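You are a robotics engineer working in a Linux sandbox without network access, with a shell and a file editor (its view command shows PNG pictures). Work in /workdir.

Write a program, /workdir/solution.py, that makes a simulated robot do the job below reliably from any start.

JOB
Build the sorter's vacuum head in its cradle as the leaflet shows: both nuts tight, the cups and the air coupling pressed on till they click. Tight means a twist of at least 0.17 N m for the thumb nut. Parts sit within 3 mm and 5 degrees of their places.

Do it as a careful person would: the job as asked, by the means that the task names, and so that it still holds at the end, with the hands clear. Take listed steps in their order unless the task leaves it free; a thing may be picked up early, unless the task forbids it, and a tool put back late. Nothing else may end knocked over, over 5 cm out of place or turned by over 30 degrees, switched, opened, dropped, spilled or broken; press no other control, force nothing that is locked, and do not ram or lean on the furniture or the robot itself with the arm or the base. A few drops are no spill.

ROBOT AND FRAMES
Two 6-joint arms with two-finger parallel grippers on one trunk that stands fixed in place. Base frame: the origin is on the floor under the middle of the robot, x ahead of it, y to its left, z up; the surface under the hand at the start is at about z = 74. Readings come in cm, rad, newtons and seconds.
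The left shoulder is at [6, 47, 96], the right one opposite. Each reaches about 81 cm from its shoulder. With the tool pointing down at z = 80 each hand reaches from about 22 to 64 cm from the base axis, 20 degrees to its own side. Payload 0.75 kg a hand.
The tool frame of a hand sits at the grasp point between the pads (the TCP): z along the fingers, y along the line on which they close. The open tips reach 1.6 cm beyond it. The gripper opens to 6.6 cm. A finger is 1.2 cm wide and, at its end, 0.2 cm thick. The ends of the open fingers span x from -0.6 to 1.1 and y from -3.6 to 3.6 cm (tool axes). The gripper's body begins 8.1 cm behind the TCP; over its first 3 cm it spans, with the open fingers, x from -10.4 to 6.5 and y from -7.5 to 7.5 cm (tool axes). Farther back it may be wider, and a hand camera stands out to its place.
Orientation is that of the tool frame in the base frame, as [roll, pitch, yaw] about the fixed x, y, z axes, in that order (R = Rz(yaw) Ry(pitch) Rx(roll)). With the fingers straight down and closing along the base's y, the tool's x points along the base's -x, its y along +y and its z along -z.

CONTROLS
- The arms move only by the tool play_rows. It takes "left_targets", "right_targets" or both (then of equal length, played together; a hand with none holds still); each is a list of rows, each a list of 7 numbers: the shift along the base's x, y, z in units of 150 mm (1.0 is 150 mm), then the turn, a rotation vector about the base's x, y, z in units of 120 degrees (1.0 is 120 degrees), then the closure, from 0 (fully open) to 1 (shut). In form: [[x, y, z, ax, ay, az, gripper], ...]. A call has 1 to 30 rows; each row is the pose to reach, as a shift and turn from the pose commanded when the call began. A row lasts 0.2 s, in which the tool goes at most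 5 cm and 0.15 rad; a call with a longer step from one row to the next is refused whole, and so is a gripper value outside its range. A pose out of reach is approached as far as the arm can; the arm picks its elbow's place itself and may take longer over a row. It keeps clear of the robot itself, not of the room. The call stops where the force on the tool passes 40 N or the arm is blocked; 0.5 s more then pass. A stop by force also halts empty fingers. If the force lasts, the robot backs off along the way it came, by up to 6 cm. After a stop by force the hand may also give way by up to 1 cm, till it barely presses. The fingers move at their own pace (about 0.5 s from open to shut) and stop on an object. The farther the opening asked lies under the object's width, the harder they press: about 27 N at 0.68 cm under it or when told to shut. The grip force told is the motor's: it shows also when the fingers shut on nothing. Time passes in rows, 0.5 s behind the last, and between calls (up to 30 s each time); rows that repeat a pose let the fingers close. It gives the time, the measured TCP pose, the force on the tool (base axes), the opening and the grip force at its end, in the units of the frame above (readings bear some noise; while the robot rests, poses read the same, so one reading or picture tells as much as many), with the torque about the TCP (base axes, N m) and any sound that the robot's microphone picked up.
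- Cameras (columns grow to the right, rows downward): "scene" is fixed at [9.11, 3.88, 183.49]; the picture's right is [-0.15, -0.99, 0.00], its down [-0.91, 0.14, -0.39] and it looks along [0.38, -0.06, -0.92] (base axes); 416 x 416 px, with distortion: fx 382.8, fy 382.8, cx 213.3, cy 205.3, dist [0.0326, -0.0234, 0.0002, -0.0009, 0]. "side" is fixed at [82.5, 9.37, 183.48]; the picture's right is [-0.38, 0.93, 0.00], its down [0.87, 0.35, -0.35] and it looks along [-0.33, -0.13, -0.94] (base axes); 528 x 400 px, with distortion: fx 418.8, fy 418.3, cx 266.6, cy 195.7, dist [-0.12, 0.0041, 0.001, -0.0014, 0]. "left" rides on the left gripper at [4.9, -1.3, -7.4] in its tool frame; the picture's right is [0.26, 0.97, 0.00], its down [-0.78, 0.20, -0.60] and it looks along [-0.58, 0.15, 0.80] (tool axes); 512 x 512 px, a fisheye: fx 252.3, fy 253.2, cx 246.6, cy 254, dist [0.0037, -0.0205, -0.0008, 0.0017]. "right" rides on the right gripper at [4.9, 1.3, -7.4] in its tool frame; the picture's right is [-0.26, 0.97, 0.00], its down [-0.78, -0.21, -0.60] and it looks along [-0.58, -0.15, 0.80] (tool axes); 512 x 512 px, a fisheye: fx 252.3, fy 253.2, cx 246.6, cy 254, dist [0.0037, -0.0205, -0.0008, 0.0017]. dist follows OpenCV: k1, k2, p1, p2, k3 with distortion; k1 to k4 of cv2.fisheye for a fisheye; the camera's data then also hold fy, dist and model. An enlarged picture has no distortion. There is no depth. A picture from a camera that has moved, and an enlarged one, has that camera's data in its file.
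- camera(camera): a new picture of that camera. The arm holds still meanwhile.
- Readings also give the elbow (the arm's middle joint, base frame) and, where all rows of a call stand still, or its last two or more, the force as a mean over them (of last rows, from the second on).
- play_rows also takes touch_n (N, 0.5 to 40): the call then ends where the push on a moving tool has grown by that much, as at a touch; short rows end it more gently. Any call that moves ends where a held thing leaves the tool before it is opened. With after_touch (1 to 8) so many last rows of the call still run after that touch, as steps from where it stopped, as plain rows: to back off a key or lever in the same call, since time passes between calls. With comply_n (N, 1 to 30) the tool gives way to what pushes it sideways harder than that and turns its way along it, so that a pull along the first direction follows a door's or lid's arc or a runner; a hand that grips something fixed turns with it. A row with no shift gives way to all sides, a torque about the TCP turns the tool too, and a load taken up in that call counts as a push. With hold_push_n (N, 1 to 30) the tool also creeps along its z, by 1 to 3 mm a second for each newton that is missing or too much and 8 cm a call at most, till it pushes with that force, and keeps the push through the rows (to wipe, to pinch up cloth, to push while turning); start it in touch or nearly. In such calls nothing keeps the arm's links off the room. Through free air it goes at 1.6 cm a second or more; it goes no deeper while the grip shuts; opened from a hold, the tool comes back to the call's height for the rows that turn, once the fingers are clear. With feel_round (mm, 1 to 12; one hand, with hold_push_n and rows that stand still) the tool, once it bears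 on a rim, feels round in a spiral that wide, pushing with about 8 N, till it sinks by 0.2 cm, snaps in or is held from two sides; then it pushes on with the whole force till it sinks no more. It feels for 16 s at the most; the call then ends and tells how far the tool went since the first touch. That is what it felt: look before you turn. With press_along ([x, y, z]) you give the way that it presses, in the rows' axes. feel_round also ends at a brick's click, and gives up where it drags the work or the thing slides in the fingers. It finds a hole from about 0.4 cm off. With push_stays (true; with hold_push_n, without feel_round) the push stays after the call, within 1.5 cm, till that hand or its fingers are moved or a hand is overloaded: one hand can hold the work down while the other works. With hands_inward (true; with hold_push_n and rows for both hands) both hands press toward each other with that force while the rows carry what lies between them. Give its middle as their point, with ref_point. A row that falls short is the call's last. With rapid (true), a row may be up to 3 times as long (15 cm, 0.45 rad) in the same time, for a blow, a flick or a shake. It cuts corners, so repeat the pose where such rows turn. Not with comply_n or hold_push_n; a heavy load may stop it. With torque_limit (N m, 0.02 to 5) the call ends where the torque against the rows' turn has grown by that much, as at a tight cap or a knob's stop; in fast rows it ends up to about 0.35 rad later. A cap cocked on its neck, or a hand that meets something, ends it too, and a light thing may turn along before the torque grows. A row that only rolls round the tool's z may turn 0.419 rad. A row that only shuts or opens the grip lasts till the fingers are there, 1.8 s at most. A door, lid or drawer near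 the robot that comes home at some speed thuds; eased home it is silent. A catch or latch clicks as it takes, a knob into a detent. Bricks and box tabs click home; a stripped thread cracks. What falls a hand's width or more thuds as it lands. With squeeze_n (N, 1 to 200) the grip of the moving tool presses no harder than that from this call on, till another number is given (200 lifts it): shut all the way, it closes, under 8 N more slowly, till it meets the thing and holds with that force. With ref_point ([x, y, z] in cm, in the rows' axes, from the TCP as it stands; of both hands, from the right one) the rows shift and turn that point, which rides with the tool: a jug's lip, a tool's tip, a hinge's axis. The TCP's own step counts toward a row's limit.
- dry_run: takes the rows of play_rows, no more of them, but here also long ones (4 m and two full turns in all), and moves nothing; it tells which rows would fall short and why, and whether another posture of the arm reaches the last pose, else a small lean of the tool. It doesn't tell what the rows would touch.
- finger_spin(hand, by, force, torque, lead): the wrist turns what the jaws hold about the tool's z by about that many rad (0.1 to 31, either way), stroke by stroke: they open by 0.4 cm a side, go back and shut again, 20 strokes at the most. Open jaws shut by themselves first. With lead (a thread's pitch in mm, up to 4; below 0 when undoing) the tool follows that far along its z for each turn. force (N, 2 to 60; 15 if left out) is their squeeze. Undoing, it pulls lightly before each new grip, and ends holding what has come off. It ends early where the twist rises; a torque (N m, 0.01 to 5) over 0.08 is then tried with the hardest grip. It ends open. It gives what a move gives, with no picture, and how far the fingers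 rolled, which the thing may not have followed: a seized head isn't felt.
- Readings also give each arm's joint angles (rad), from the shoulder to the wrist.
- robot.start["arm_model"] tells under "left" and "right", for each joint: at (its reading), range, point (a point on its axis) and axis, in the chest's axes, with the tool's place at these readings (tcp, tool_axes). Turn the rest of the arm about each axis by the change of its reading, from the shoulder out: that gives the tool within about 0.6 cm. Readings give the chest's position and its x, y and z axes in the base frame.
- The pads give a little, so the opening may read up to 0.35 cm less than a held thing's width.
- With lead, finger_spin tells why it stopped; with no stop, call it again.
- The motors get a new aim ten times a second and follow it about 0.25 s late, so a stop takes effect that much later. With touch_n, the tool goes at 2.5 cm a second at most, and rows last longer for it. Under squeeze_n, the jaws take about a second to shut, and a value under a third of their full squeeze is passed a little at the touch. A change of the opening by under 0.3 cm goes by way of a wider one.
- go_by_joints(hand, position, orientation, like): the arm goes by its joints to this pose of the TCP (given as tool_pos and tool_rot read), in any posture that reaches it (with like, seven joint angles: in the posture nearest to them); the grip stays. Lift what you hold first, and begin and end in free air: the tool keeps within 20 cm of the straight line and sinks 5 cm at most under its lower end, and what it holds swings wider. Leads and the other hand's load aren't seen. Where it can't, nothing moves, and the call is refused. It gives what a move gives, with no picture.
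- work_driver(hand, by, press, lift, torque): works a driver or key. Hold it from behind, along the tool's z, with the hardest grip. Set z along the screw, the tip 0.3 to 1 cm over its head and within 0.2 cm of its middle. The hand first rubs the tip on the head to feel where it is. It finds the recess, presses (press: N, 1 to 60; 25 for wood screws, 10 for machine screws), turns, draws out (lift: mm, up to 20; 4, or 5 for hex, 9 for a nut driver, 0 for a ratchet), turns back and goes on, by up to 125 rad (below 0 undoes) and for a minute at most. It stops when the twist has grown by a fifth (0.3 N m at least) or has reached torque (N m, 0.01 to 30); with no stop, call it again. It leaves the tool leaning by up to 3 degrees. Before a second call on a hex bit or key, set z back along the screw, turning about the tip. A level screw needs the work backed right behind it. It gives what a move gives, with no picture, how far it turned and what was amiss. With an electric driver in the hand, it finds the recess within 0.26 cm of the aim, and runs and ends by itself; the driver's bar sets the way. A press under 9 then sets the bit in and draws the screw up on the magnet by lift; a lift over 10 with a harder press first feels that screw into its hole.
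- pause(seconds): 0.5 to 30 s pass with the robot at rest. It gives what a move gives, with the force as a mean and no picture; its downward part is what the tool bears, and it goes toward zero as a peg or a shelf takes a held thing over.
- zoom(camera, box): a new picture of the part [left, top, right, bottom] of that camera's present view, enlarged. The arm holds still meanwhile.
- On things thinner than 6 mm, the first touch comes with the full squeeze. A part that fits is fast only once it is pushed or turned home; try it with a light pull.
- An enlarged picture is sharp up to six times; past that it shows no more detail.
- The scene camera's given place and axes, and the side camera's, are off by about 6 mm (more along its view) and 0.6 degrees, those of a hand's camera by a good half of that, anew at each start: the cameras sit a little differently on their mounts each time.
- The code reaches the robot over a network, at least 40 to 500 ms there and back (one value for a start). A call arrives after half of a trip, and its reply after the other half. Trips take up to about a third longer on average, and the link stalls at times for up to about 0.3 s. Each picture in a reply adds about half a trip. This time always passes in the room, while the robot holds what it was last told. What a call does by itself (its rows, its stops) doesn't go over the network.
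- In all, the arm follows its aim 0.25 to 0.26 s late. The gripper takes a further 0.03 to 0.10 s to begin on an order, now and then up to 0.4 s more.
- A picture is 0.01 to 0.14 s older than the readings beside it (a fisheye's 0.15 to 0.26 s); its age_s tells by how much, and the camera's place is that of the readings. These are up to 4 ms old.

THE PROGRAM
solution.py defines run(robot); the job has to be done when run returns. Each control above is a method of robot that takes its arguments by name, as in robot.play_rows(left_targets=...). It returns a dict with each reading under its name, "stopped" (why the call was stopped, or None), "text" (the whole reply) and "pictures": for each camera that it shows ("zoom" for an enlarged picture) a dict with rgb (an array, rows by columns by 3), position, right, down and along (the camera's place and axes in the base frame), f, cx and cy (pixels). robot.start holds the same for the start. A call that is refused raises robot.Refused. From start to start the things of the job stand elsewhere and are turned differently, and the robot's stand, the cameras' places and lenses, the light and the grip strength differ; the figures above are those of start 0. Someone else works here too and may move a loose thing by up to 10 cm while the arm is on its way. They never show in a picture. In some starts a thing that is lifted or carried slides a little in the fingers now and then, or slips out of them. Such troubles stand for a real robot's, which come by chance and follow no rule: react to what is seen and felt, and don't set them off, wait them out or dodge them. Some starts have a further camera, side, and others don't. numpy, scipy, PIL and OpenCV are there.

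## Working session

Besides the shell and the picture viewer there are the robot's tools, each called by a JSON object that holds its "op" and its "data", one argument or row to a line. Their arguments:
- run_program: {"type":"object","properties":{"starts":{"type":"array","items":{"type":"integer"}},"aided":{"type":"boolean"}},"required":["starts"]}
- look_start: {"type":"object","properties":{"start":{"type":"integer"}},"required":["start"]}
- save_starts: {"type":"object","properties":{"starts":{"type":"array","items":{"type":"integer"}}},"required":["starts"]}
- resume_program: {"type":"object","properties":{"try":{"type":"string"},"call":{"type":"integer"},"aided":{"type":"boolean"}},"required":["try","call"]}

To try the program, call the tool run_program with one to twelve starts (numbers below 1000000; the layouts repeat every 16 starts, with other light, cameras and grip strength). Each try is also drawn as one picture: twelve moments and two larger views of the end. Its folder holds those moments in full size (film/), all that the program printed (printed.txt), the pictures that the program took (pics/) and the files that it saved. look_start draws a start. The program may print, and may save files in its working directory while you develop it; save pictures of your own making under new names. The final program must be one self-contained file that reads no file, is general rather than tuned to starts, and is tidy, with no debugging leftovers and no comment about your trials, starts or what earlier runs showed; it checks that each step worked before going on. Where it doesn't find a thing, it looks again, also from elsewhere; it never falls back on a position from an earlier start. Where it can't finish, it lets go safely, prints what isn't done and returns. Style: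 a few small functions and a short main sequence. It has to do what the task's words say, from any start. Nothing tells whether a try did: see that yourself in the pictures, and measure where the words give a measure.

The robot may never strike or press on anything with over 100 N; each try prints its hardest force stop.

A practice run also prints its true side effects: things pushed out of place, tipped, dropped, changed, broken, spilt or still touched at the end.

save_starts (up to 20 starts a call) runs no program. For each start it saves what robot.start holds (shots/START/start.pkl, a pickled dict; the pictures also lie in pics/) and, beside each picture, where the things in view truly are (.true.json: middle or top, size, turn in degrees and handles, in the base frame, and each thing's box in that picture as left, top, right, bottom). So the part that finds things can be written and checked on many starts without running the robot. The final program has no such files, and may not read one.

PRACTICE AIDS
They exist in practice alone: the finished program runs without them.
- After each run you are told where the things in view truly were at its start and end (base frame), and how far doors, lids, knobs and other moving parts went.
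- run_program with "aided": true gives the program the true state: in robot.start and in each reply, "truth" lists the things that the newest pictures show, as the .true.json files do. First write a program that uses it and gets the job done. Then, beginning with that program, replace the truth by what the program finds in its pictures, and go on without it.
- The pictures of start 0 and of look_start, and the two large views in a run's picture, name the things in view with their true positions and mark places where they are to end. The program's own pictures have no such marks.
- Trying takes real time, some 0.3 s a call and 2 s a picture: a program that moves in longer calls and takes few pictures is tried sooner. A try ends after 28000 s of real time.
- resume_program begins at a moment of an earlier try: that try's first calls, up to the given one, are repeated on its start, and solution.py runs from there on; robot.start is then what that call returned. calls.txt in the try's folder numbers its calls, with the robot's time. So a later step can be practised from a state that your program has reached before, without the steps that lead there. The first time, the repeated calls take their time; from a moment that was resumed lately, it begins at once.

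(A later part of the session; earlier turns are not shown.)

```bash
cd /workdir && cat kin.py things.py see.py
```

```text
import collections
import itertools

import cv2
import numpy as np
from numpy.linalg import inv, norm
from scipy import ndimage
from scipy.optimize import least_squares
from scipy.spatial import ConvexHull
from scipy.spatial.transform import Rotation


# ---------------------------------------------------------------- frames and kinematics (cm, rad)

UP = np.array([0., 0., 1.])
SIDE = {'left': 1, 'right': -1}
UPPER, OFFSET, FORE, HAND = 30.0, 5.955, 30.0, 19.975


def unit(v):
    return v / np.maximum(norm(v, axis=-1, keepdims=True), 1e-9)


def turn(v):
    return Rotation.from_rotvec(v).as_matrix()


def rotvec(R):
    return Rotation.from_matrix(R).as_rotvec()


def ry(a):
    c, s = np.cos(a), np.sin(a)
    return np.array([[c, 0, s], [0, 1, 0], [-s, 0, c]])


def rz(a):
    c, s = np.cos(a), np.sin(a)
    return np.array([[c, -s, 0], [s, c, 0], [0, 0, 1]])


def frame(p=(0, 0, 0), R=np.eye(3)):
    T = np.eye(4)
    T[:3, :3], T[:3, 3] = R, p
    return T


def carry(T, P):
    return np.asarray(P, float) @ T[:3, :3].T + T[:3, 3]


def raised(T, height):
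    return frame(height * UP) @ T


def nudged(T, x):
    """T shifted and turned by x, given in its own axes."""
    return T @ frame(x[:3], turn(x[3:]))


def gap(A, B):
    """The nudge that takes frame A to frame B."""
    D = inv(A) @ B
    return np.r_[D[:3, 3], rotvec(D[:3, :3])]


def lean(heading, tilt, roll=0):
    """Tool axes pointing down and leaning towards a heading (degrees); roll 0 has the camera underneath."""
    return rz(np.radians(heading)) @ ry(np.pi - np.radians(tilt)) @ rz(np.radians(roll))


def shoulder(hand):
    return np.array([6.0, 47.0 * SIDE[hand], 96.0])


def heading(hand, point):
    x, y = (point - shoulder(hand))[:2]
    return np.degrees(np.arctan2(y, x))


def fk(hand, q):
    upper = rz(q[0]) @ ry(q[1])
    fore = upper @ ry(q[2])
    axes = fore @ rz(q[3]) @ ry(q[4]) @ rz(q[5])
    return frame(shoulder(hand) + upper @ [OFFSET, 0, UPPER] + FORE * fore[:, 2] + HAND * axes[:, 2], axes)


def ik(hand, T):
    wrist = T[:3, 3] - T[:3, 2] * HAND - shoulder(hand)
    upper, kink = np.hypot(UPPER, OFFSET), np.arctan2(OFFSET, UPPER)
    bend = np.arccos(np.clip((wrist @ wrist - upper ** 2 - FORE ** 2) / (2 * upper * FORE), -1, 1))
    pitch = np.arctan2(norm(wrist[:2]), wrist[2]) - np.arctan2(FORE * np.sin(bend), upper + FORE * np.cos(bend))
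    swing = np.arctan2(wrist[1], wrist[0])
    M = (rz(swing) @ ry(pitch + bend)).T @ T[:3, :3]
    return np.array([swing, pitch - kink, bend + kink,
                     np.arctan2(M[1, 2], M[0, 2]), np.arccos(np.clip(M[2, 2], -1, 1)), np.arctan2(M[2, 1], -M[2, 0])])


def tool(hand, reading):
    return frame(reading[hand + '_tool_pos'], Rotation.from_euler('xyz', reading[hand + '_tool_rot']).as_matrix())


# ---------------------------------------------------------------- the things, each in its own frame
# z runs up from a thing's underside; long things lie along x, with the air lug towards y.

TABLE, WALL = 74.0, 63.5
HOLES, STUDS, PORT = (-6.9, -2.3, 2.3, 6.9), (-11.8, 11.8), 4.4
PLATE, BLOCK_TOP, KEEPER_TOP = 1.16, 2.6, 3.1

CRADLE = [box((-16, -3.96, 0), (16, 6.5, PLATE), DARK, 0.15),
          box((-1.83, 3.04, PLATE), (1.83, 5.07, PLATE + 0.01), YELLOW),
          *[box((x - half, y - across, PLATE), (x + half, y + across, PLATE + 1.42)) for x, y, half, across in (
              (0, -2.25, 1.9, 0.35), (-13.97, 0, 0.33, 2.6), (13.97, 0, 0.33, 2.6),
              *((x, y, 1.8, 0.35) for x in (-11.5, 11.5) for y in (-2.25, 2.25)))]]
BLOCK = [box((-13.5, -1.8, 0), (13.5, 1.8, BLOCK_TOP), ANY, above=0.1, creases=True),
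         box((-1.56, 1.8, 0), (1.56, 5.8, 1.2), ANY, above=0.1, creases=True),
         Lathe([(1.09, 1.2), (1.09, 2.55), (1.04, BLOCK_TOP)], ANY, (0, PORT, 0)),
         *[Disc((x, 0, BLOCK_TOP), 0.625, DARK) for x in HOLES],
         *[Lathe([(0.3, BLOCK_TOP), (0.3, 4.7), (0.2, 4.8)], ANY, (x, 0, 0)) for x in STUDS]]
KEEPER = [Hull([(x * (13.5 - cut), y * (1.5 - cut), z) for x in (-1, 1) for y in (-1, 1)
                for cut, z in ((0, 0), (0, 0.35), (0.15, 0.5))], RED),
          *[Disc((x, 0, 0.5), 0.46, -RED) for x in HOLES], *[Disc((x, 0, 0.5), 0.36, -RED) for x in STUDS]]
RACK = [box((-12, -1.47, 0), (12, 1.47, 2.0), DARK)]
STAND = [box((-8.6, -2.2, -1.6), (8.6, 2.2, -1.0))]
LEAFLET = [Hull([(x, y, z) for x in (-21, 21) for y, z in ((0, 0), (13.2, 26.5), (19.3, 0))])]
COUPLING = [Lathe([(0.32, 0), (0.4, 0.08), (0.4, 1.25)], ANY), Lathe([(0.9, 1.25), (0.9, 3.88), (0.8, 3.98)], BLUE),
            Lathe([(0.656, 3.98), (0.656, 4.3)], ANY)]
STEM = [Lathe([(0.55, 0), (0.6, 0.05), (0.6, 1.75), (0.38, 1.75), (0.38, 5.68), (0.28, 5.8)], BRASS)]
NUT = [Lathe([(0.68, 0), (0.68, 0.9), (1.27, 0.9), (1.27, 2.15), (1.22, 2.2)], DARK),
       Disc((0, 0, 0), 0.33, DARK), Disc((0, 0, 2.2), 0.33, DARK)]
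CUP = [Lathe([(0.905, 0), (0.905, 1.2), (1.26, 1.59), (0.85, 2.07), (1.46, 2.6)], GREEN)]


def fingers(width):
    """The visible ends of the fingers, in the tool frame."""
    corners = [(x, y, 1.61) for x in (-0.15, 0.84) for y in (0, 0.17)]
    corners += [(1.33, 0.34, -1.75), (-1.37, 0.34, -1.75), (1.51, 1.67, -1.75), (-1.37, 1.67, -1.75)]
    return [Hull(np.add(corners, [0, width / 2, 0]) * [1, side, 1], DARK, above=-1) for side in (1, -1)]


def whole_fingers(width):
    """All of the fingers that can hide something from the hand's camera."""
    blade = [(x, y, 1.75) for x in (-0.25, 0.94) for y in (-0.08, 0.25)]
    blade += [(1.9, 0.4, -4.2), (-2.9, 0.5, -5.5), (2.1, 2.7, -4.2), (-2.9, 3.2, -5.5)]
    root = [(x, y, z) for y in (0.3, 3.2)
            for x, z in ((1.7, -3.2), (2.9, -4.0), (3.2, -5.2), (2.6, -9), (-2.9, -9), (-2.9, -5))]
    return [Hull(np.add(part, [0, width / 2, 0]) * [1, side, 1]) for side in (1, -1) for part in (blade, root)]


def hand_points(width):
    """Points all over the hand, in the tool frame: the fingers, the body, the cameras on it and the wrist."""
    def sheet(a, b, c, d, count):
        u, v = (t.reshape(-1, 1) for t in np.meshgrid(np.linspace(0, 1, count[0]), np.linspace(0, 1, count[1])))
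        return (1 - v) * ((1 - u) * a + u * b) + v * ((1 - u) * c + u * d)

    finger = np.vstack([sheet((-0.15, 0, 1.61), (0.84, 0, 1.61), (-2.9, 0.5, -5.5), (2.1, 0.5, -5.5), (5, 15)),
                        sheet((-0.15, 0.17, 1.61), (0.84, 0.17, 1.61), (-2.9, 3.2, -5.5), (2.1, 3.2, -5.5), (5, 15)),
                        sheet((2.9, 0.3, -4), (2.9, 3.2, -4), (3.2, 0.3, -5.3), (3.2, 3.2, -5.3), (4, 2))]) + [0, width / 2, 0]
    return np.vstack([finger, finger * [1, -1, 1],
                      sheet((-3, -7.5, -8.1), (-3, 7.5, -8.1), (3, -7.5, -8.1), (3, 7.5, -8.1), (12, 5)),
                      sheet((4, -2.6, -6.8), (4, 2.6, -6.8), (6.6, -2.6, -8.3), (6.6, 2.6, -8.3), (5, 4)),
                      sheet((-10.4, -2.1, -9.4), (-10.4, 2.1, -9.4), (-6.2, -2.1, -11.3), (-6.2, 2.1, -11.3), (4, 4)),
                      sheet((-4, -4, -22), (-4, 4, -22), (4, -4, -22), (4, 4, -22), (2, 2))])


PINCH = np.array([0.33, 0, 1.05])

# coats: which paints cover which solids; floor: the height it is found at; slant: of its axis when it lies on its side.
Kind = collections.namedtuple('Kind', 'solids coats width pinch floor slant', defaults=(0, 0, 0, None))
KINDS = {'cradle': Kind(CRADLE, {'black': CRADLE[:1], 'yellow': CRADLE[1:2]}),
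         'rack': Kind(RACK, {'black': RACK}),
         'stand': Kind(STAND, {'black': STAND}),
         'leaflet': Kind(LEAFLET, {'silver black': LEAFLET}),
         'block': Kind(BLOCK, {'silver': BLOCK[:3]}, 3.6, 2.3),
         'keeper': Kind(KEEPER, {'red': KEEPER[:1]}, 3.0, 0.3, floor=1.6),
         'coupling': Kind(COUPLING, {'blue': COUPLING[1:2], 'blue silver black': COUPLING}, 1.8, 2.8, slant=0),
         'stem': Kind(STEM, {'yellow': STEM}, 0.76, 3.8, floor=0.4, slant=-3),
         'nut': Kind(NUT, {'black silver': NUT}, 2.5, 1.65, slant=0),
         'cup': Kind(CUP, {'green': CUP}, 2.9, 1.8, slant=12)}


def corners(solids):
    return np.vstack([piece for solid in solids for piece in solid.pieces])


def attitudes(name):
    """The ways in which a thing can rest, as poses about the point under its middle."""
    kind = KINDS[name]
    if kind.slant is None:
        return [frame(kind.floor * UP, rz(a)) for a in np.radians(np.arange(0, 360, 3))]
    points, poses = corners(kind.solids), [frame(kind.floor * UP)]
    lying = [rz(a) @ ry(np.radians(90 - kind.slant)) for a in np.radians(np.arange(0, 360, 15))]
    for R in lying + [ry(np.pi)] * (name in ('nut', 'cup')):
        poses.append(frame([*-(R @ points.mean(axis=0))[:2], -(points @ R[2]).min()], R))
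    return poses


class Thing:
    """fixed: it stays where it is from now on; anyhow: the fingers may close on it from any side."""

    def __init__(self, name, pose):
        self.name, self.pose, self.fixed, self.anyhow = name, pose, False, False
        self.solids, self.coats, self.width, self.pinch = KINDS[name][:4]
        self.round = KINDS[name].slant is not None
        self.limits = corners(self.solids).min(axis=0), corners(self.solids).max(axis=0)
        self.points = np.array(list(itertools.product(*(np.linspace(a, b, int(b - a) // 2 + 2) for a, b in zip(*self.limits)))))

    @property
    def at(self):
        return self.pose[:3, 3]

    @property
    def middle(self):
        return carry(self.pose, corners(self.solids).mean(axis=0))

    @property
    def span(self):
        """How wide it may be between the fingers."""
        return np.hypot(self.width, self.limits[1][2]) if self.anyhow else self.width


def without(things, *those):
    return [thing for thing in things if thing not in those]


def clearance(points, things):
    """The smallest distance from the points to any of the things, or to the walls at the table's ends."""
    least = min(20.0, WALL - np.abs(points[:, 1]).max())
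    for thing in things:
        P = carry(inv(thing.pose), points)
        P = P[norm(P - np.clip(P, *thing.limits), axis=1) < least]
        least = min([least, *(solid.distance(P).min() for solid in thing.solids)]) if len(P) else least
    return least


def gripped(at, R):
    """The tool pose with the middle of the pads at a point."""
    return frame(at, R) @ frame(-PINCH)


# ---------------------------------------------------------------- finding things by their paint

# Green over red, blue over green, and brightness: as logarithms, against the table's colour.
PAINTS = {'table': (0, 0, -.1), 'black': (.1, .16, -.9), 'silver': (.1, .16, .1), 'green': (.85, -.2, -.4),
          'blue': (.35, .8, -.4), 'red': (-1.1, -.1, -.5), 'yellow': (-.2, -.7, -.3)}


def table_colour(view):
    grid = np.stack(np.meshgrid(np.arange(28, 60.), np.arange(-50, 50.), TABLE), axis=-1)[:, :, 0]
    uv = view.pixels(grid)
    colours = view.colours(uv)[view.shows(uv)]
    warmth = colours[:, 0] - colours[:, 2]
    return np.median(colours[warmth >= np.percentile(warmth, 30)], axis=0)


class Chart:
    """A picture laid flat just above the table, round a point, and sorted by paint."""

    def __init__(self, view, near, half, pixel):
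        self.eye, self.pixel, self.corner = view.pose[:3, 3], pixel, np.r_[near[:2] - half, TABLE + 1.5]
        steps = np.arange(0, 2 * half, pixel)
        X = self.corner + np.stack(np.meshgrid(steps, steps, 0), axis=-1)[:, :, 0]
        uv = view.pixels(X)
        seen = view.shows(uv, 0)
        for solids, place in view.screens:
            for solid in solids:
                seen[seen] = ~solid.hides(carry(inv(place), X[seen]), carry(inv(place), self.eye))
        r, g, b = np.log((view.colours(uv) + 8) / (view.table + 8)).transpose(2, 0, 1)
        unlike = [(g - r - u) ** 2 + (b - g - v) ** 2 + ((r + g + b) / 3 - w) ** 2 / 16 for u, v, w in PAINTS.values()]
        self.paint = np.argmin(unlike, axis=0) * seen

    def cover(self, solids, pose):
        """The silhouette of solids."""
        shape = np.zeros(self.paint.shape, np.uint8)
        for piece in (piece for solid in solids for piece in solid.pieces):
            rays = carry(pose, piece) - self.eye
            flat = self.eye - self.corner + rays * (self.corner[2] - self.eye[2]) / np.minimum(rays[:, 2:], -1)
            cv2.fillConvexPoly(shape, cv2.convexHull((16 * flat[:, :2] / self.pixel).astype(np.int32)), 1, shift=4)
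        return shape

    def grown(self, shape, by):
        return cv2.dilate(shape, np.ones((2 * round(by / self.pixel) + 1,) * 2))

    def unexplained(self, paints, known):
        """Where these paints show and no known thing accounts for them."""
        taken = np.zeros(self.paint.shape, np.uint8)
        for thing in known:
            for coat, solids in thing.coats.items():
                if set(coat.split()) & set(paints.split()):
                    taken |= self.cover(solids, thing.pose)
        shown = np.isin(self.paint, [list(PAINTS).index(paint) for paint in paints.split()])
        return (shown & (self.grown(taken, 0.4) == 0)).astype(np.float32)


def spot(view, name, known, near, half, pixel):
    """Each way in which a thing may rest near a point, with how well its silhouette fits, best first."""
    kind, near = KINDS[name], np.r_[near[:2], TABLE]
    size = max(norm(corners(solids), axis=1).max() for solids in kind.coats.values())
    chart, play, fits = Chart(view, near, half + size + 1, pixel), round(half / pixel), []
    masks = [chart.unexplained(paints, known) for paints in kind.coats]
    for attitude in attitudes(name) if masks[0].any() else ():
        pose = frame(near) @ attitude
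        shapes = [chart.cover(solids, pose) for solids in kind.coats.values()]
        rims = [chart.grown(shape, 0.5 + size / 15) for shape in shapes]
        x, y, w, h = cv2.boundingRect(np.max(rims, axis=0))
        left, top = max(x - play, 0), max(y - play, 0)
        if all(shape.any() for shape in shapes):
            fit = sum(cv2.matchTemplate(mask[top:y + h + play, left:x + w + play], (2 * shape - np.float32(rim))[y:y + h, x:x + w],
                                        cv2.TM_CCORR) / shape.sum() for mask, shape, rim in zip(masks, shapes, rims))
            _, score, _, (u, v) = cv2.minMaxLoc(fit / len(masks))
            fits.append((score - 0.12 * (attitude[2, 2] < 0.9), frame([(left + u - x) * pixel, (top + v - y) * pixel, 0]) @ pose))
    return sorted(fits, key=lambda fit: -fit[0]) or [(0.0, frame(near))]


def square(near, half):
    return np.array([(near[0] + x, near[1] + y, TABLE) for x in (-half, half) for y in (-half, half)])


class Camera:
    """shift corrects the place that the camera is said to have."""

    def __init__(self, robot, name):
        self.robot, self.name, self.lens = robot, name, View(robot.start['pictures'][name])
        self.shift, self.table = np.zeros(3), table_colour(self.lens)

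    def look(self, points=None, margin=25):
        """A picture, enlarged round the given points."""
        if points is None:
            view = View(self.robot.camera(camera=self.name)['pictures'][self.name])
        else:
            uv = self.lens.pixels(points)
            half = np.clip(np.ptp(uv, axis=0).max() / 2 + margin, 45, 170)
            middle = np.clip((uv.min(axis=0) + uv.max(axis=0)) / 2, half, self.lens.size - half)
            view = View(self.robot.zoom(camera=self.name, box=[int(v) for v in (*middle - half, *middle + half)])['pictures']['zoom'])
        view.pose, view.table = frame(self.shift) @ view.pose, self.table
        return view


def find(name, sights, known):
    """The best fit for a thing in any sight: a picture with the middle and half the side of the square to search."""
    large = KINDS[name].slant is None
    pixel = 0.5 if large else 0.2
    fits = [(*spot(view, name, known, near, half, pixel)[0], view) for view, near, half in sights]
    _, pose, view = max(fits, key=lambda fit: fit[0])
    score, pose = spot(view, name, known, pose[:3, 3] if large else Thing(name, pose).middle, 2, pixel / 2)[0]
    return Thing(name, pose), score
```

```bash
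cd /workdir && cat vis.py dbg.py build.sh final.sh lg.sh
```

```text
# ---------------------------------------------------------------- pictures and outline models

class View:
    """A picture, its lens and its place. Screens are solids, each with its pose, that hide what is behind them."""

    def __init__(self, picture):
        self.lens = picture
        self.rgb = cv2.GaussianBlur(picture['rgb'].astype(np.float32), (0, 0), 0.8)
        axes = np.column_stack([picture['right'], picture['down'], picture['along']])
        self.pose = frame(picture['position'], turn(rotvec(axes)))
        self.focal = np.array([picture['f'], picture.get('fy', picture['f'])])
        self.centre = np.array([picture['cx'], picture['cy']])
        self.size, self.screens = np.array(self.rgb.shape[1::-1]), []

    def move(self, T):
        self.pose, self.screens = T @ self.pose, [(solids, T @ pose) for solids, pose in self.screens]

    def pixels(self, points):
        X, k = (points - self.pose[:3, 3]) @ self.pose[:3, :3], self.lens.get('dist')
        if self.lens.get('model') == 'fisheye':
            r = np.maximum(np.hypot(X[..., 0], X[..., 1]), 1e-9)
            t = np.arctan2(r, X[..., 2])
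            bent = np.minimum(t, 1.2)
            xy = X[..., :2] * (t * np.polyval([*k[::-1], 1], bent ** 2) / r)[..., None]
        else:
            xy = X[..., :2] / np.maximum(X[..., 2:], 1e-3)
            if k is not None:
                x, y = xy[..., 0], xy[..., 1]
                r2 = np.minimum(x * x + y * y, 2.5)
                skew = [2 * k[2] * x * y + k[3] * (r2 + 2 * x * x), k[2] * (r2 + 2 * y * y) + 2 * k[3] * x * y]
                xy = xy * np.polyval([k[4], k[1], k[0], 1], r2)[..., None] + np.stack(skew, -1)
        return xy * self.focal + self.centre

    def shows(self, uv, margin=2):
        inside = np.all((uv > margin) & (uv < self.size - 1 - margin), axis=-1)
        if self.lens.get('model') == 'fisheye':
            inside &= norm(uv - self.centre, axis=-1) < 1.04 * self.focal[0] - margin
        return inside

    def colours(self, uv):
        uv = np.clip(uv, -5, 5000).astype(np.float32)
        return cv2.remap(self.rgb, uv[..., 0], uv[..., 1], cv2.INTER_LINEAR, borderMode=cv2.BORDER_REPLICATE)


# How a thing's colour stands out from what is behind it; ANY is a change of any kind.
ANY, DARK, RED, GREEN, BLUE, YELLOW, BRASS = np.array([
    [0, 0, 0], [-.5, -.5, -.5], [.8, -.4, -.4], [-.8, .7, -.1], [-.5, -.3, .8], [.4, .4, -.8], [.2, .1, -.9]])


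def along_line(a, b, normal, step):
    n = max(2, int(norm(b - a) / step))
    P = a + np.outer((np.arange(n) + .5) / n, b - a)
    return np.hstack([P, np.tile(np.r_[unit(b - a), normal], (n, 1))])


class Hull:
    """A convex body. Its outline is rows of point, tangent and outward direction."""

    def __init__(self, corners, hue=None, rounded=0.0, above=-np.inf, creases=False):
        hull = ConvexHull(np.array(corners, float))
        self.faces, self.hue, self.rounded, self.creases, self.edges = hull.equations, hue, rounded, creases, []
        self.pieces = [hull.points]
        for i, neighbours in enumerate(hull.neighbors):
            for k, j in enumerate(neighbours):
                a, b = hull.points[np.delete(hull.simplices[i], k)]
                normals = self.faces[[i, j], :3]
                if i < j and normals[0] @ normals[1] < 0.999 and max(a[2], b[2]) > above:
                    self.edges.append((a, b, normals))

    def hides(self, P, eye):
        depth = 0.6 * self.rounded - 0.01 - self.faces[:, 3] - P @ self.faces[:, :3].T
        rate = (eye - P) @ self.faces[:, :3].T + 1e-9
        enter = np.where(rate < 0, depth / rate, 0).max(axis=1)
        leave = np.where(rate > 0, depth / rate, 1).min(axis=1)
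        return np.maximum(enter, 0) < np.minimum(leave, 1)

    def distance(self, P):
        return np.max(P @ self.faces[:, :3].T + self.faces[:, 3], axis=1) - self.rounded

    def outline(self, eye, step):
        rows = [np.zeros((0, 9))]
        for a, b, normals in self.edges:
            facing = normals @ (eye - a) > 0
            if facing[0] != facing[1] or (self.creases and facing.all()):
                out = unit(np.cross(b - a, eye - a))
                out *= np.sign(out @ (normals[normals[:, 2].argmin()] if facing.all() else normals.sum(axis=0)))
                rows.append(along_line(a + self.rounded * out, b + self.rounded * out, out, step))
        return np.vstack(rows)


def box(low, high, hue=None, rounded=0.0, **style):
    ends = zip(np.add(low, rounded), np.subtract(high, rounded))
    return Hull(list(itertools.product(*ends)), hue, rounded, **style)


class Disc:
    """The rim of a hole in a level face."""

    def __init__(self, at, radius, hue):
        self.at, self.radius, self.hue, self.pieces = np.array(at, float), radius, hue, []

    def hides(self, P, eye):
        return np.zeros(len(P), bool)

    def distance(self, P):
        return np.full(len(P), np.inf)

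    def outline(self, eye, step):
        n = max(12, int(7 * self.radius / step))
        a = np.arange(n) * 2 * np.pi / n
        out = np.column_stack([np.cos(a), np.sin(a), 0 * a])
        return np.hstack([self.at + self.radius * out, np.cross([0, 0, 1], out), out])


class Lathe:
    """A turned body about z, from its (radius, height) points, bottom to top."""

    def __init__(self, profile, hue=None, at=(0, 0, 0)):
        self.profile, self.hue, self.at = np.array(profile, float), hue, np.array(at, float)
        rings = [[(r * np.cos(a), r * np.sin(a), z) for a in np.arange(16) * np.pi / 8] for r, z in profile]
        self.pieces = [self.at + (lower + upper) for lower, upper in zip(rings, rings[1:])]

    def hides(self, P, eye):
        (r, z), way = self.profile.T, unit(eye - P)
        middle = self.at + [0, 0, z.mean()]
        nearest, size = np.sum((middle - P) * way, axis=1), np.hypot(r.max(), np.ptp(z))
        near = norm(P + nearest[:, None] * way - middle, axis=1) < size
        t = nearest[near, None] + np.linspace(-size, size, 70)
        X = (P[near] - self.at)[:, None] + t[..., None] * way[near, None]
        radius = np.interp(X[..., 2], z + 1e-6 * np.arange(len(z)), r, left=0, right=0)
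        near[near] = np.any((np.hypot(X[..., 0], X[..., 1]) < radius - 0.015) & (t > 0.05), axis=1)
        return near

    def distance(self, P):
        (r, z), (x, y, height) = self.profile.T, (P - self.at).T
        return np.maximum(np.hypot(x, y) - r.max(), np.maximum(height - z[-1], z[0] - height))

    def outline(self, eye, step):
        eye, up, rows = eye - self.at, np.array([0, 0, 1.]), []
        points = np.vstack([[0, self.profile[0, 1]], self.profile, [0, self.profile[-1, 1]]])
        normals = unit(np.diff(points, axis=0)[:, ::-1] * [1, -1])
        for (r0, z0), (r1, z1), (nr, nz) in zip(points, points[1:], normals):
            cosine = (nr * r0 + nz * (z0 - eye[2])) / (nr * np.hypot(eye[0], eye[1]) + 1e-9)
            for sign in (1, -1) if abs(cosine) < 1 else ():
                out = rz(np.arctan2(eye[1], eye[0]) + sign * np.arccos(cosine))[:, 0]
                rows.append(along_line(r0 * out + z0 * up, r1 * out + z1 * up, nr * out + nz * up, step))
        for (r, z), below, above in zip(self.profile, normals, normals[1:]):
            ring = Disc((0, 0, z), r, None).outline(eye, step)
            sides = [n[0] * ring[:, 6:] + n[1] * up for n in (below, above)]
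            facing = [np.sum(side * (eye - ring[:, :3]), axis=1) > 0 for side in sides]
            ring[:, 6:] = unit(sides[0] + sides[1])
            if below[0] * above[1] > below[1] * above[0]:
                rows.append(ring[facing[0] != facing[1]])
        return np.vstack(rows) + np.r_[self.at, np.zeros(6)]


class Placed:
    """A solid at a pose."""

    def __init__(self, solid, pose):
        self.solid, self.hue, self.pose, self.back = solid, solid.hue, pose, inv(pose)

    def hides(self, P, eye):
        return self.solid.hides(carry(self.back, P), carry(self.back, eye))

    def outline(self, eye, step):
        rows = self.solid.outline(carry(self.back, eye), step).reshape(-1, 3, 3) @ self.pose[:3, :3].T
        return rows.reshape(-1, 9) + np.r_[self.pose[:3, 3], np.zeros(6)]


def visible_edges(view, solids, pose, step, things=()):
    """The outline points of the solids that neither they, the fingers nor other things hide."""
    eye = inv(pose) @ view.pose[:, 3]
    parts = [(solid.outline(eye[:3], step), solid.hue) for solid in solids if solid.hue is not None]
    rows = np.vstack([np.hstack([outline, np.tile(hue, (len(outline), 1))]) for outline, hue in parts])
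    rows = rows[view.shows(view.pixels(carry(pose, rows[:, :3])), 3)]
    for others, place in [(solids, pose), *view.screens, *((thing.solids, thing.pose) for thing in things)]:
        there = inv(place) @ pose
        for solid in others:
            rows = rows[~solid.hides(carry(there, rows[:, :3]), (there @ eye)[:3])]
    return rows


def in_picture(view, pose, rows):
    """Where outline points show, and the outward normal there."""
    uv, ahead, outside = (view.pixels(carry(pose, rows[:, :3] + 0.01 * d)) for d in (0, rows[:, 3:6], rows[:, 6:9]))
    normal = unit((ahead - uv)[:, ::-1] * [1, -1])
    return uv, normal * np.sign(np.sum(normal * (outside - uv), axis=1))[:, None]


Match = collections.namedtuple('Match', 'view points normal found contrast width')


def match_edges(view, pose, rows, reach):
    """Look for an edge within reach of each outline point."""
    uv, normal = in_picture(view, pose, rows)
    width = max(1.5, reach * view.focal[0] / np.median(norm(carry(pose, rows[:, :3]) - view.pose[:3, 3], axis=1)))
    offsets = np.arange(-np.ceil(width) - 2, np.ceil(width) + 2.1, 0.5)
    profile = view.colours(uv[:, None] + normal[:, None] * offsets[:, None])
    drop, offsets = profile[:, :-4] - profile[:, 4:], offsets[2:-2]
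    hue = rows[:, None, 9:12]
    contrast = np.minimum(norm(drop, axis=2), np.where(np.any(hue, axis=2), 5 * np.sum(drop * hue, axis=2), np.inf))
    peaks = (contrast[:, 1:-1] >= contrast[:, :-2]) & (contrast[:, 1:-1] > contrast[:, 2:])
    merit = np.sqrt(np.maximum(contrast[:, 1:-1], 0)) * peaks * np.exp(-0.7 * (offsets[1:-1] / width) ** 2)
    best, every = merit.argmax(axis=1) + 1, np.arange(len(rows))
    before, peak, after = (contrast[every, best + d] for d in (-1, 0, 1))
    shift = offsets[best] + 0.25 * np.clip((after - before) / np.maximum(2 * peak - before - after, 1e-6), -1, 1)
    return Match(view, rows[:, :3], normal, uv + normal * shift[:, None], peak * (merit.max(axis=1) > 0), np.full(len(rows), width))


def misfit(matches, pose):
    return np.concatenate([np.sum(m.normal * (m.view.pixels(carry(pose, m.points)) - m.found), axis=1) for m in matches])


Fix = collections.namedtuple('Fix', 'pose share information')


def locate(views, solids, guess, spread, things=(), reach=0.6, step=0.1):
    """Fit a thing's pose to its edges in the pictures; share is how much of its outline is then in place.

    spread: how far the guess may be off along and about the thing's axes; reach: how far to look for edges at first."""
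    pose, prior = guess, np.diag(1 / np.square(spread))
    for reach in np.geomspace(reach, 0.06, 4 + int(3 * reach ** 0.5 + 0.5)):
        outlines = [(view, visible_edges(view, solids, pose, step, things)) for view in views]
        matches = [match_edges(view, pose, rows, reach) for view, rows in outlines if len(rows) > 5]
        if not matches:
            return Fix(guess, 0.0, prior)
        width = np.concatenate([m.width for m in matches])
        trust = np.clip((np.concatenate([m.contrast for m in matches]) - 3) / 12, 0, 1)
        error = misfit(matches, pose)
        J = np.column_stack([(misfit(matches, nudged(pose, d)) - error) * 1e4 for d in np.eye(6) * 1e-4])
        x, off = np.zeros(6), gap(guess, pose)
        for tight in (1.0, 0.6, 0.5):
            outlier = ((error + J @ x) / np.maximum(tight * width, 0.8)) ** 2
            weight = trust / (1 + outlier) / np.maximum(0.3 * width, 0.8) ** 2 * min(1, 60 / len(error))
            information = J.T @ (J * weight[:, None]) + prior
            x = -np.linalg.solve(information, J.T @ (weight * error) + prior @ off)
        pose = nudged(pose, x)
    return Fix(pose, np.mean((np.abs(error + J @ x) < np.maximum(0.6 * width, 1.0)) * (trust > 0.2)), information)


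import pickle, time, os, copy
from PIL import Image
np.set_printoptions(precision=2,suppress=True,linewidth=170)
_built=[None,None]; _n=[0]; _log=open('log.txt','w'); _robot=[None]
def note(*a): print('%4d %4.0f'%(_robot[0].n,_robot[0].clock),*a,file=_log,flush=True)
_print=print
def print(*a,**k):
    if 'file' not in k: note('!!',*a); a=('[%d t=%.0f]'%(_robot[0].n,_robot[0].clock),*a)
    _print(*a,**k)
def snap(views,items,name):
    ims=[]
    for view in views:
        im=view.lens['rgb'].copy()
        for k,(solids,pose) in enumerate(items):
            rows=visible_edges(view,solids,pose,0.1 if view.focal[0]>500 else 0.3,[type('T',(),dict(solids=s,pose=p)) for s,p in items if s is not solids])
            uv=view.pixels(carry(pose,rows[:,:3]))
            for u,v in uv[view.shows(uv)]: im[int(round(v)),int(round(u))]=[(255,0,255),(0,255,255),(255,255,0),(255,128,0)][k%4]
        ims.append(cv2.resize(im,(512,512)))
    _n[0]+=1; f='o%04d_%s'%(_robot[0].n,name); Image.fromarray(np.hstack(ims)).save(f+'.jpg',quality=88)
    if KEEP: pickle.dump(dict(views=[dict(lens={k:v for k,v in view.lens.items() if k!='rgb'},png=cv2.imencode('.jpg',view.lens['rgb'],[1,96])[1],pose=view.pose,table=view.table,screens=[(2*s[0].pieces[0][:,1].min()+0.16,p) for s,p in view.screens]) for view in views],poses=[p for _,p in items],things=[(t.name,t.pose,t.fixed) for t in _bench[0].things]),open(f+'.pkl','wb'))
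def show(x): return '[%s | %s]'%(' '.join('%.2f'%v for v in x[:3]),' '.join('%.1f'%v for v in np.degrees(x[3:])))
def wgap(A,B): return np.r_[B[:3,3]-A[:3,3],rotvec(B[:3,:3]@A[:3,:3].T)]
def say(arm,tag,goal=None,reply=None):
    r=arm.reading; h=arm.hand
    note(tag,h[0],arm.pose[:3,3] if goal is None else show(wgap(goal,arm.pose)),'F',np.round(r[h+'_wrist_force']).astype(int),'w',r[h+'_width'],extra(reply or r))
def say_part(arm,tag,held,goal):
    g=wgap(goal,arm.pose@held); H=rz(-np.radians(heading(arm.hand,goal[:3,3]))); note(tag,arm.hand[0],show(np.r_[H@g[:3],H@g[3:]]),'F',np.round(H@arm.force).astype(int),'w',arm.width,extra(arm.last))
def extra(r):
    return ' / '.join(l for l in r['text'].split('\n') if not l.startswith(('clock','left_','right_','chest','left joints','right joints','stops so far','head pan'))).replace('; the commanded pose is now the measured one','').replace('the right tool went since the first touch','went').replace('the left tool went since the first touch','went').replace('it sank and bears again, or is held from two sides','SANK').replace(' hand)',')')
class Timed:
    def __init__(s,r): s.r=r; s.t={}; s.start=r.start; s.Refused=r.Refused; s.n=0; s.log=[]; s.clock=0; _robot[0]=s
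    def __getattr__(s,k):
        f=getattr(s.r,k)
        def g(**kw):
            t=time.time(); out=f(**kw); a=s.t.setdefault(k,[0,0]); a[0]+=1; a[1]+=time.time()-t; s.n+=1; s.clock=out.get('clock',s.clock)
            if 'heard' in out: note('heard',out['heard'])
            s.log.append((s.n,k,kw,{a:b for a,b in out.items() if a not in('pictures','truth')})); return out
        return g
class Enough(Exception): pass
_bench=[None]; _init=Bench.__init__
def _init2(s,robot): _bench[0]=s; _init(s,robot)
Bench.__init__=_init2
_look=Arm.look
def _look2(s,*a,**k):
    v=_look(s,*a,**k); v.width=s.width; return v
Arm.look=_look2
def state_of(bench):
    def cam(c): return dict(name=c.name,lens={**c.lens.lens,'rgb':c.lens.lens['rgb'].shape},pose=c.lens.pose,shift=c.shift,table=c.table)
    arms=[{**{k:v for k,v in a.__dict__.items() if k not in('robot','camera','last')},'camera':cam(a.camera),'reading':{k:v for k,v in a.reading.items() if k not in('pictures','truth')}} for a in bench.arms]
    return dict(arms=arms,cameras=[cam(c) for c in bench.cameras],things=[(t.name,t.pose,t.fixed) for t in bench.things])
def checkpoint(bench,name):
    n=_robot[0].n; pickle.dump(state_of(bench),open('state%04d.pkl'%n,'wb')); note('== done',name,'real %.0f'%(time.time()-_t0))
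    if name==STOP: raise Enough()
def restore(robot,path):
    S=pickle.load(open(path,'rb')); robot.n=int(path[-8:-4]); b=Bench.__new__(Bench); _bench[0]=b
    def cam(d):
        c=Camera.__new__(Camera); c.__dict__.update(d); c.robot=robot; c.lens=View({**d['lens'],'rgb':np.zeros(d['lens']['rgb'],np.uint8)}); c.lens.pose=d['pose']; return c
    b.cameras=[cam(d) for d in S['cameras']]; b.arms=[]; b.things=[]
    for d in S['arms']:
        a=Arm.__new__(Arm); a.__dict__.update(d); a.robot=robot; a.camera=cam(d['camera']); b.arms.append(a)
    for name,pose,fixed in S['things']: b.things.append(Thing(name,pose)); b.things[-1].fixed=fixed
    return b
def finish(robot): pickle.dump(robot.log,open('calls.pkl','wb')); note('times',{k:(v[0],round(v[1])) for k,v in robot.t.items()},'real %.0f'%(time.time()-_t0),'cpu %.0f'%time.process_time())
_t0=time.time(); KEEP=True; STOP=None
import glob
def _init3(s,robot):
    if robot.start['clock']<1: return _init2(s,robot)
    def far(k):
        R=max((a['reading'] for a in pickle.load(open(k,'rb'))['arms']),key=lambda r:r['clock'])
        return sum(norm(np.array(R[h+'_tool_pos'])-robot.start[h+'_tool_pos']) for h in SIDE)
    key=min(glob.glob(RESUME),key=far); b=restore(robot,key); s.__dict__.update(b.__dict__); _bench[0]=s; note('resumed',key,far(key))
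    s.set_up=lambda troubles: s.things[0]
Bench.__init__=_init3
_fit=Bench.fit
def _fit2(s,name,base,at):
    for t in s.named(name):
        if norm(t.at-carry(base.pose,at))<1: return t
    return _fit(s,name,base,at)
Bench.fit=_fit2
RESUME='/workdir/runs/034_start12/state*.pkl'
#!/bin/bash
# build.sh [extra files...] : debug build -> solution.py ; STOP=name stops after that checkpoint
cd /workdir; cat kin.py vis.py things.py see.py arm.py plan.py job.py dbg.py "$@" > solution.py
[ -n "$STOP" ] && echo "STOP='$STOP'" >> solution.py
python -m py_compile solution.py && wc -l solution.py
#!/bin/bash
cd /workdir; cat kin.py vis.py things.py see.py arm.py plan.py job.py | grep -v '#D$' > solution.py; python -m py_compile solution.py && wc -l solution.py
#!/bin/bash
# lg.sh run from to [grep -v pattern]
awk -v a=$2 -v b=$3 '$1>=a && $1<=b' runs/$1/log.txt | grep -v "${4:- found \|   base\| sight \|heard snap$}" | cut -c1-${W:-190}
```

```bash
cd /workdir && ls runs | tail -30 && grep -h '!!' runs/03[046]_*/log.txt | cut -c1-150 | sed 's/^ *[0-9]* *[0-9]* //' | sort | uniq -c | sort -rn; for d in runs/036_*; do echo $d; grep '!!' $d/log.txt | cut -c1-170; done
```

```text
030_start2
030_start3
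030_start4
030_start5
030_start6
030_start7
031_start0
032_start0
033_start0
034_start10
034_start11
034_start12
034_start13
034_start14
034_start15
034_start8
034_start9
035_start12
036_start16
036_start17
036_start18
036_start19
036_start20
036_start21
036_start22
036_start23
036_start24
036_start25
036_start26
036_start28
     25 !! The vacuum head is built.
     12 !! no way to take the cup to its place; trying again
      5 !! the block is not where it was; trying again
      4 !! the fingers missed the nut
      4 !! the cup is not where it was
      3 !! the left arm did not get there: stopped in row 3 (left hand): the force on the tool passed its limit at 40 N (the readings are from after
      2 !! the stem is not where it was
      2 !! the cup is not where it was; trying again
      2 !! a move of the right arm was refused: row 3 steps farther than a row can; nothing moved
      2 !! a move of the right arm was refused: row 11 steps farther than a row can; nothing moved
      2 !! The vacuum head is not finished: no way to take the cup to its place.
      1 !! the right arm did not get there: out of reach
      1 !! the left arm did not get there: stopped in row 5 (left hand): the held thing left the tool; the commanded pose is now the measured one
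      1 !! the left arm did not get there: stopped in row 4 (left hand): the held thing left the tool; the commanded pose is now the measured one; t
      1 !! the left arm did not get there: stopped in row 16 (left hand): the held thing left the tool; the commanded pose is now the measured one; 
      1 !! the left arm did not get there: out of reach; trying again
      1 !! the fingers missed the nut; trying again
      1 !! the coupling is not where it was
      1 !! no way to take the stem to its place
      1 !! a move of the right arm was refused: row 16 steps farther than a row can; nothing moved
      1 !! a move of the right arm was refused: row 15 steps farther than a row can; nothing moved
      1 !! a move of the right arm was refused: row 12 steps farther than a row can; nothing moved
      1 !! a move of the left arm was refused: row 9 steps farther than a row can; nothing moved
      1 !! a move of the left arm was refused: row 11 steps farther than a row can; nothing moved
      1 !! The vacuum head is not finished: the block is not where it was.
runs/036_start16
 564 1043 !! The vacuum head is built.
runs/036_start17
 672 1123 !! The vacuum head is built.
runs/036_start18
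 589 1052 !! The vacuum head is built.
runs/036_start19
 605 1074 !! The vacuum head is built.
runs/036_start20
 573 1152 !! The vacuum head is built.
runs/036_start21
  59  133 !! the left arm did not get there: stopped in row 16 (left hand): the held thing left the tool; the commanded pose is now the measured one; trying again
  89  190 !! the block is not where it was; trying again
 116  244 !! the block is not where it was; trying again
 162  357 !! the block is not where it was; trying again
 209  478 !! the block is not where it was; trying again
 256  595 !! the block is not where it was; trying again
 303  712 !! The vacuum head is not finished: the block is not where it was.
runs/036_start22
 629 1153 !! The vacuum head is built.
runs/036_start23
 584 1294 !! The vacuum head is built.
runs/036_start24
 511 1030 !! the left arm did not get there: stopped in row 3 (left hand): the force on the tool passed its limit at 40 N (the readings are from after the stop); the comm
 618 1237 !! the left arm did not get there: out of reach; trying again
 678 1346 !! the cup is not where it was; trying again
 681 1355 !! the right arm did not get there: out of reach
 752 1481 !! no way to take the cup to its place; trying again
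 781 1527 !! no way to take the cup to its place; trying again
 807 1565 !! no way to take the cup to its place; trying again
 851 1644 !! no way to take the cup to its place; trying again
 895 1716 !! no way to take the cup to its place; trying again
 939 1788 !! no way to take the cup to its place; trying again
 983 1860 !! The vacuum head is not finished: no way to take the cup to its place.
runs/036_start25
 580 1127 !! The vacuum head is built.
runs/036_start26
 573 1076 !! The vacuum head is built.
runs/036_start28
 392  638 !! the fingers missed the nut; trying again
 692 1104 !! The vacuum head is built.
```

View /workdir/start0/pics/000_scene.png

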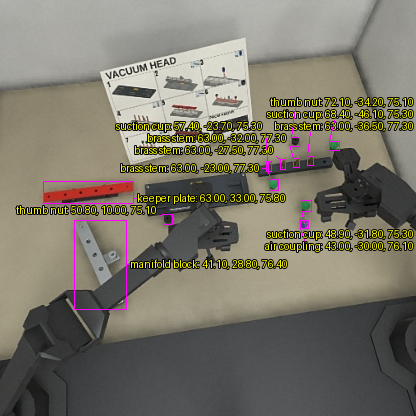

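```bash
cd /workdir && ./lg.sh 036_start21 40 92 ' sight ' | cut -c1-200; echo; ./lg.sh 036_start24 490 620; echo; ./lg.sh 036_start28 370 400
```

```text
  47   86 furnish leaflet [75.63 -0.87 74.  ] 0.79
  47   86 found keeper [63.25 33.25 75.6 ] 0.89 up 1.0 yaw 90
  47   86 found block [43.   29.25 74.  ] 0.78 up 1.0 yaw 60
  47   86 found coupling [ 55.4 -43.3  74. ] 0.72 up 1.0 yaw 0
  47   86 found stem [ 63.1 -22.7  74.4] 0.73 up 1.0 yaw 0
  47   86 furnish rack [ 63.6 -31.7  74. ] 0.75
  47   86 found stem [ 63.  -27.3  74.4] 0.69 up 1.0 yaw 0
  47   86 found stem [ 63.1 -31.8  74.4] 0.68 up 1.0 yaw 0
  47   86 found stem [ 63.8 -37.4  74.4] 0.58 up 1.0 yaw 0
  47   86 found cup [ 48.1 -19.1  74. ] 0.92 up 1.0 yaw 0
  47   86 found cup [ 41.7 -45.3  74. ] 0.92 up 1.0 yaw 0
  47   86 found cup [ 40.7 -10.4  74. ] 0.94 up 1.0 yaw 0
  47   86 found cup [ 49.8 -33.8  74. ] 0.92 up 1.0 yaw 0
  47   86 found nut [ 46.5 -12.7  74. ] 0.83 up 1.0 yaw 0
  47   86 found nut [ 46.6 -39.6  74. ] 0.85 up 1.0 yaw 0
  47   86 == done setup real 138
  47   86 route block [43.   29.25 74.  ] left tilt 40 [-45.  39. 102.  45.  61.  44.] -> [57.12  0.41 75.35] [ -33.   67.   39.  -39.   51. -103.] True 4.4
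  50  111 inspect block [0.11 0.05 0.00 | 0.1 0.1 1.1] 1.00^
  54  118 down l [0.24 -0.19 0.14 | -0.6 -0.4 -0.1] F [-1 -1  3] w 4.99 
  55  120 shut l [0.24 -0.15 0.09 | -0.4 -0.5 0.0] F [-2  3  4] w 3.58 
  59  133 !! the left arm did not get there: stopped in row 16 (left hand): the held thing left the tool; the commanded pose is now the measured one; trying again
  67  154    base 1.00 [0.03 -0.00 -0.03 | 0.0 0.0 -0.0]
  67  154    base 1.00 [-0.02 -0.01 -0.02 | -0.0 -0.0 0.0]
  67  154 seated block 0.39 [0.00 0.23 0.11 | -0.1 0.1 0.0]
  87  168 found keeper [63.25 33.25 75.6 ] 0.89 up 1.0 yaw 90
  87  168 found block [36.   22.25 74.  ] 0.68 up 1.0 yaw -141
  87  168 found coupling [ 55.4 -43.3  74. ] 0.71 up 1.0 yaw 0
  87  168 found stem [ 63.1 -22.7  74.4] 0.72 up 1.0 yaw 0
  87  168 found stem [ 63.1 -27.3  74.4] 0.69 up 1.0 yaw 0
  87  168 found stem [ 63.2 -31.7  74.4] 0.67 up 1.0 yaw 0
  87  168 found stem [ 63.8 -37.4  74.4] 0.58 up 1.0 yaw 0
  87  168 found cup [ 48.1 -19.1  74. ] 0.92 up 1.0 yaw 0
  87  168 found cup [ 41.7 -45.3  74. ] 0.92 up 1.0 yaw 0
  87  168 found cup [ 40.7 -10.4  74. ] 0.94 up 1.0 yaw 0
  87  168 found cup [ 49.8 -33.8  74. ] 0.92 up 1.0 yaw 0
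  87  168 found nut [ 46.5 -12.7  74. ] 0.83 up 1.0 yaw 0
  87  168 found nut [ 46.6 -39.6  74. ] 0.85 up 1.0 yaw 0
  87  168 route block [36.   22.25 74.  ] left tilt 40 [-21.  41.  97. -37.  69. -38.] -> [57.12  0.41 75.35] [ -33.   67.   39.  -39.   51. -103.] True 4.4
  89  190 inspect block [-0.10 -0.17 -0.09 | 0.0 -0.4 -0.3] 0.47^ 0.46^ 0.44^
  89  190 !! the block is not where it was; trying again

 494  994 line_up 0.86 [-0.45 -0.05 -0.32 | 0.2 0.6 0.0]
 496  998 near l [-0.12 0.18 -0.08 | 0.0 -0.2 -0.0] F [-11   0   1] w 2.44 
 498 1006 pressed l [0.44 0.01 -0.43 | -0.1 -2.7 -0.0] F [-5  0  0] w 2.44 went: [0.02, -0.17, -1.36] / stopped in row 3 (left): SANK
 507 1025 put l [-0.15 0.18 -0.12 | 0.2 0.2 -0.4] F [-4  7  8] w 2.42 
 511 1030 !! the left arm did not get there: stopped in row 3 (left hand): the force on the tool passed its limit at 40 N (the readings are from after the stop); the commanded pose is now th
 518 1049 seated cup 0.08 [-0.01 0.04 1.56 | -0.9 -0.8 -0.0]
 539 1063 route cup [38.8  0.3 74. ] left tilt 25 [-56.  44.  85.   5.  27. -10.] -> [57.13  6.8  80.51] [-38.  53.  53.  -1.  50.   3.] True 2.0
 542 1082 inspect cup [0.14 -0.22 -0.10 | 0.1 -0.4 0.0] 1.02^ 0.97^ 0.21L 0.21L 0.21L
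 546 1088 down l [-0.20 -0.01 -0.06 | 0.2 0.2 -0.4] F [-1  2  3] w 4.29 
 547 1090 shut l [-0.15 -0.04 -0.06 | 0.1 0.1 -0.4] F [-1  2  1] w 2.55 
 553 1102 line_up 0.81 [-0.01 -0.13 -0.17 | -1.0 -0.3 0.0]
 555 1106 near l [0.23 -0.10 0.10 | 0.5 -0.5 -0.2] F [-12   0   1] w 2.55 
 557 1115 pressed l [1.33 -0.11 -0.19 | 0.7 -3.1 -0.3] F [-2  0 -1] w 2.46 went: [0.58, -0.35, -1.29] / stopped in row 3 (left): SANK
 561 1118 line_up 0.76 [-1.44 0.04 1.01 | 1.5 38.5 0.2]
 564 1122 line_up 0.70 [0.03 0.08 0.05 | -0.1 -1.1 -0.0]
 566 1126 near l [-0.13 0.12 -0.00 | 1.4 18.3 0.0] F [-9  0  3] w 2.46 
 568 1130 pressed l [0.63 0.00 0.26 | 1.2 16.2 0.1] F [-4  0  0] w 2.46 
 572 1132 line_up 0.81 [-0.48 -0.10 0.03 | -0.3 8.2 0.0]
 575 1136 line_up 0.72 [0.05 0.03 0.04 | 0.0 -0.0 -0.0]
 577 1140 near l [-0.17 -0.01 0.06 | 1.3 24.0 0.2] F [-8  1  2] w 2.46 
 579 1159 pressed l [0.62 -0.11 0.02 | 1.2 20.2 0.9] F [ 7  0 -1] w 2.44 went: [0.25, -0.27, -0.68]
 583 1162 line_up 0.78 [-1.16 -0.00 0.44 | 0.2 25.6 0.1]
 586 1165 line_up 0.87 [0.05 0.04 0.06 | -0.3 0.5 0.0]
 588 1169 near l [0.01 -0.06 0.02 | 1.6 46.2 1.0] F [-8  0  3] w 2.44 
 590 1173 pressed l [0.69 -0.05 -0.51 | 1.4 44.2 1.2] F [ 0  0 -1] w 2.44 
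 594 1176 line_up 0.78 [-1.45 -0.02 0.48 | 1.1 31.2 -0.0]
 597 1180 line_up 0.77 [0.03 0.01 0.02 | 0.3 -0.7 0.0]
 599 1187 near l [0.09 0.24 0.33 | 2.9 74.4 0.7] F [-9  0  5] w 2.42 
 601 1208 pressed l [0.12 0.32 -0.82 | 4.3 73.8 1.4] F [2 0 0] w 2.38 left hand out of reach, approached as far as the arm can: row 3 (row 3: the arm can't take that pose from this posture; 
 605 1212 line_up 0.63 [-1.80 0.13 1.11 | 1.8 45.1 -0.8]
 608 1216 line_up 0.67 [-0.00 -0.06 -0.11 | 0.9 1.9 0.0]
 610 1222 near l [0.26 0.47 0.57 | 6.6 120.6 -0.2] F [-4  0  7] w 2.38 
 612 1224 pressed l [0.27 0.54 1.86 | 6.6 120.6 -0.1] F [ 3  2 -3] w 2.38 left hand out of reach, approached as far as the arm can: row 1 (row 1: the arm can't take that pose from this postu
 618 1237 !! the left arm did not get there: out of reach; trying again

 376  616 firm [0.17 0.2  0.26 0.24 0.34 0.35 0.38 0.43 0.47 0.5 ]
 383  621 seated nut 0.80 [-0.01 0.02 -0.04 | 0.0 -0.0 0.0]
 383  621 == done nut real 1261
 383  621 route nut [ 53.8 -25.8  74. ] right tilt 15 [24. 40. 89. -2. 36.  6.] -> [ 56.28 -12.19  78.8 ] [35. 52. 55. -1. 58.  6.] True 1.8
 387  632 inspect nut [-0.27 -0.64 -0.11 | 0.3 0.4 0.0] 1.05^ 0.99^ 0.59U 0.59U 0.58U
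 391  638 down r [-0.12 -0.13 -0.24 | -0.5 0.3 0.2] F [-1  0  3] w 3.88 
 392  638 shut r [-0.03 -0.12 -0.23 | -0.2 0.0 0.2] F [-3 -1  2] w 0.0 
 392  638 !! the fingers missed the nut; trying again
```

```bash
cd /workdir && cat k16.py; cat cl.py; grep -l "left the tool" runs/03[046]_*/log.txt; grep -h "left the tool" runs/030_start2/log.txt | cut -c1-250
```

```text
import pickle,glob,re,numpy as np
for d in sorted(glob.glob('runs/03[046]_start*'),key=lambda d:int(d.split('start')[1])):
    L=pickle.load(open(d+'/calls.pkl','rb')); g=[o['left_grip_force'] for n,k,kw,o in L if o.get('left_grip_force',0)>5][:3]
    cur=None; out=[]; mx=[]
    for l in open(d+'/log.txt'):
        w=l.split()
        if len(w)<4: continue
        if w[2]=='route': cur=w[3]; first=True
        if w[2]=='line_up':
            v=[float(x) for x in re.search(r'\[(.*?)\]',l).group(1).replace('|','').split()]
            if cur=='block': out.append('%.2f,%.2f,%.0f°'%(v[0],v[2],v[4]))
            elif first and (abs(v[2])>0.4 or abs(v[4])>4 or abs(v[0])>0.55): mx.append('%s %.2f,%.2f,%.0f°'%(cur,v[0],v[2],v[4]))
            first=False
    print(d[5:],g,'SLIP' if 'left the tool' in open(d+'/log.txt').read() else '',out,mx)
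import pickle,sys,numpy as np
np.set_printoptions(precision=2,suppress=True,linewidth=200)
L=pickle.load(open('runs/%s/calls.pkl'%sys.argv[1],'rb')); a,b=int(sys.argv[2]),int(sys.argv[3])
for n,k,kw,out in L:
    if a<=n<=b and k in('play_rows','go_by_joints'):
        h=kw.get('hand') or ('left' if 'left_targets' in kw else 'right'); R=kw.get(h+'_targets',[])
        print(n,k[:2],h[0],len(R),np.array(R[-1])*[15,15,15,120,120,120,1] if R else '',{x:y for x,y in kw.items() if x in('squeeze_n','hold_push_n','feel_round','torque_limit')} or '',np.delete(np.degrees(out[h+'_joint angles']).round(1),2),out[h+'_tool_pos'],np.round(out[h+'_wrist_force']),out[h+'_width'],(out['stopped'] or '')[:70])
runs/030_start1/log.txt
runs/030_start2/log.txt
runs/034_start13/log.txt
runs/036_start21/log.txt
 472  862 stroke 20 twist 0.03 r [-0.00 0.01 0.01 | 0.0 0.0 -0.1] F [-3 -2  0] w 0.0 stopped in row 15 (right): the held thing left the tool
```

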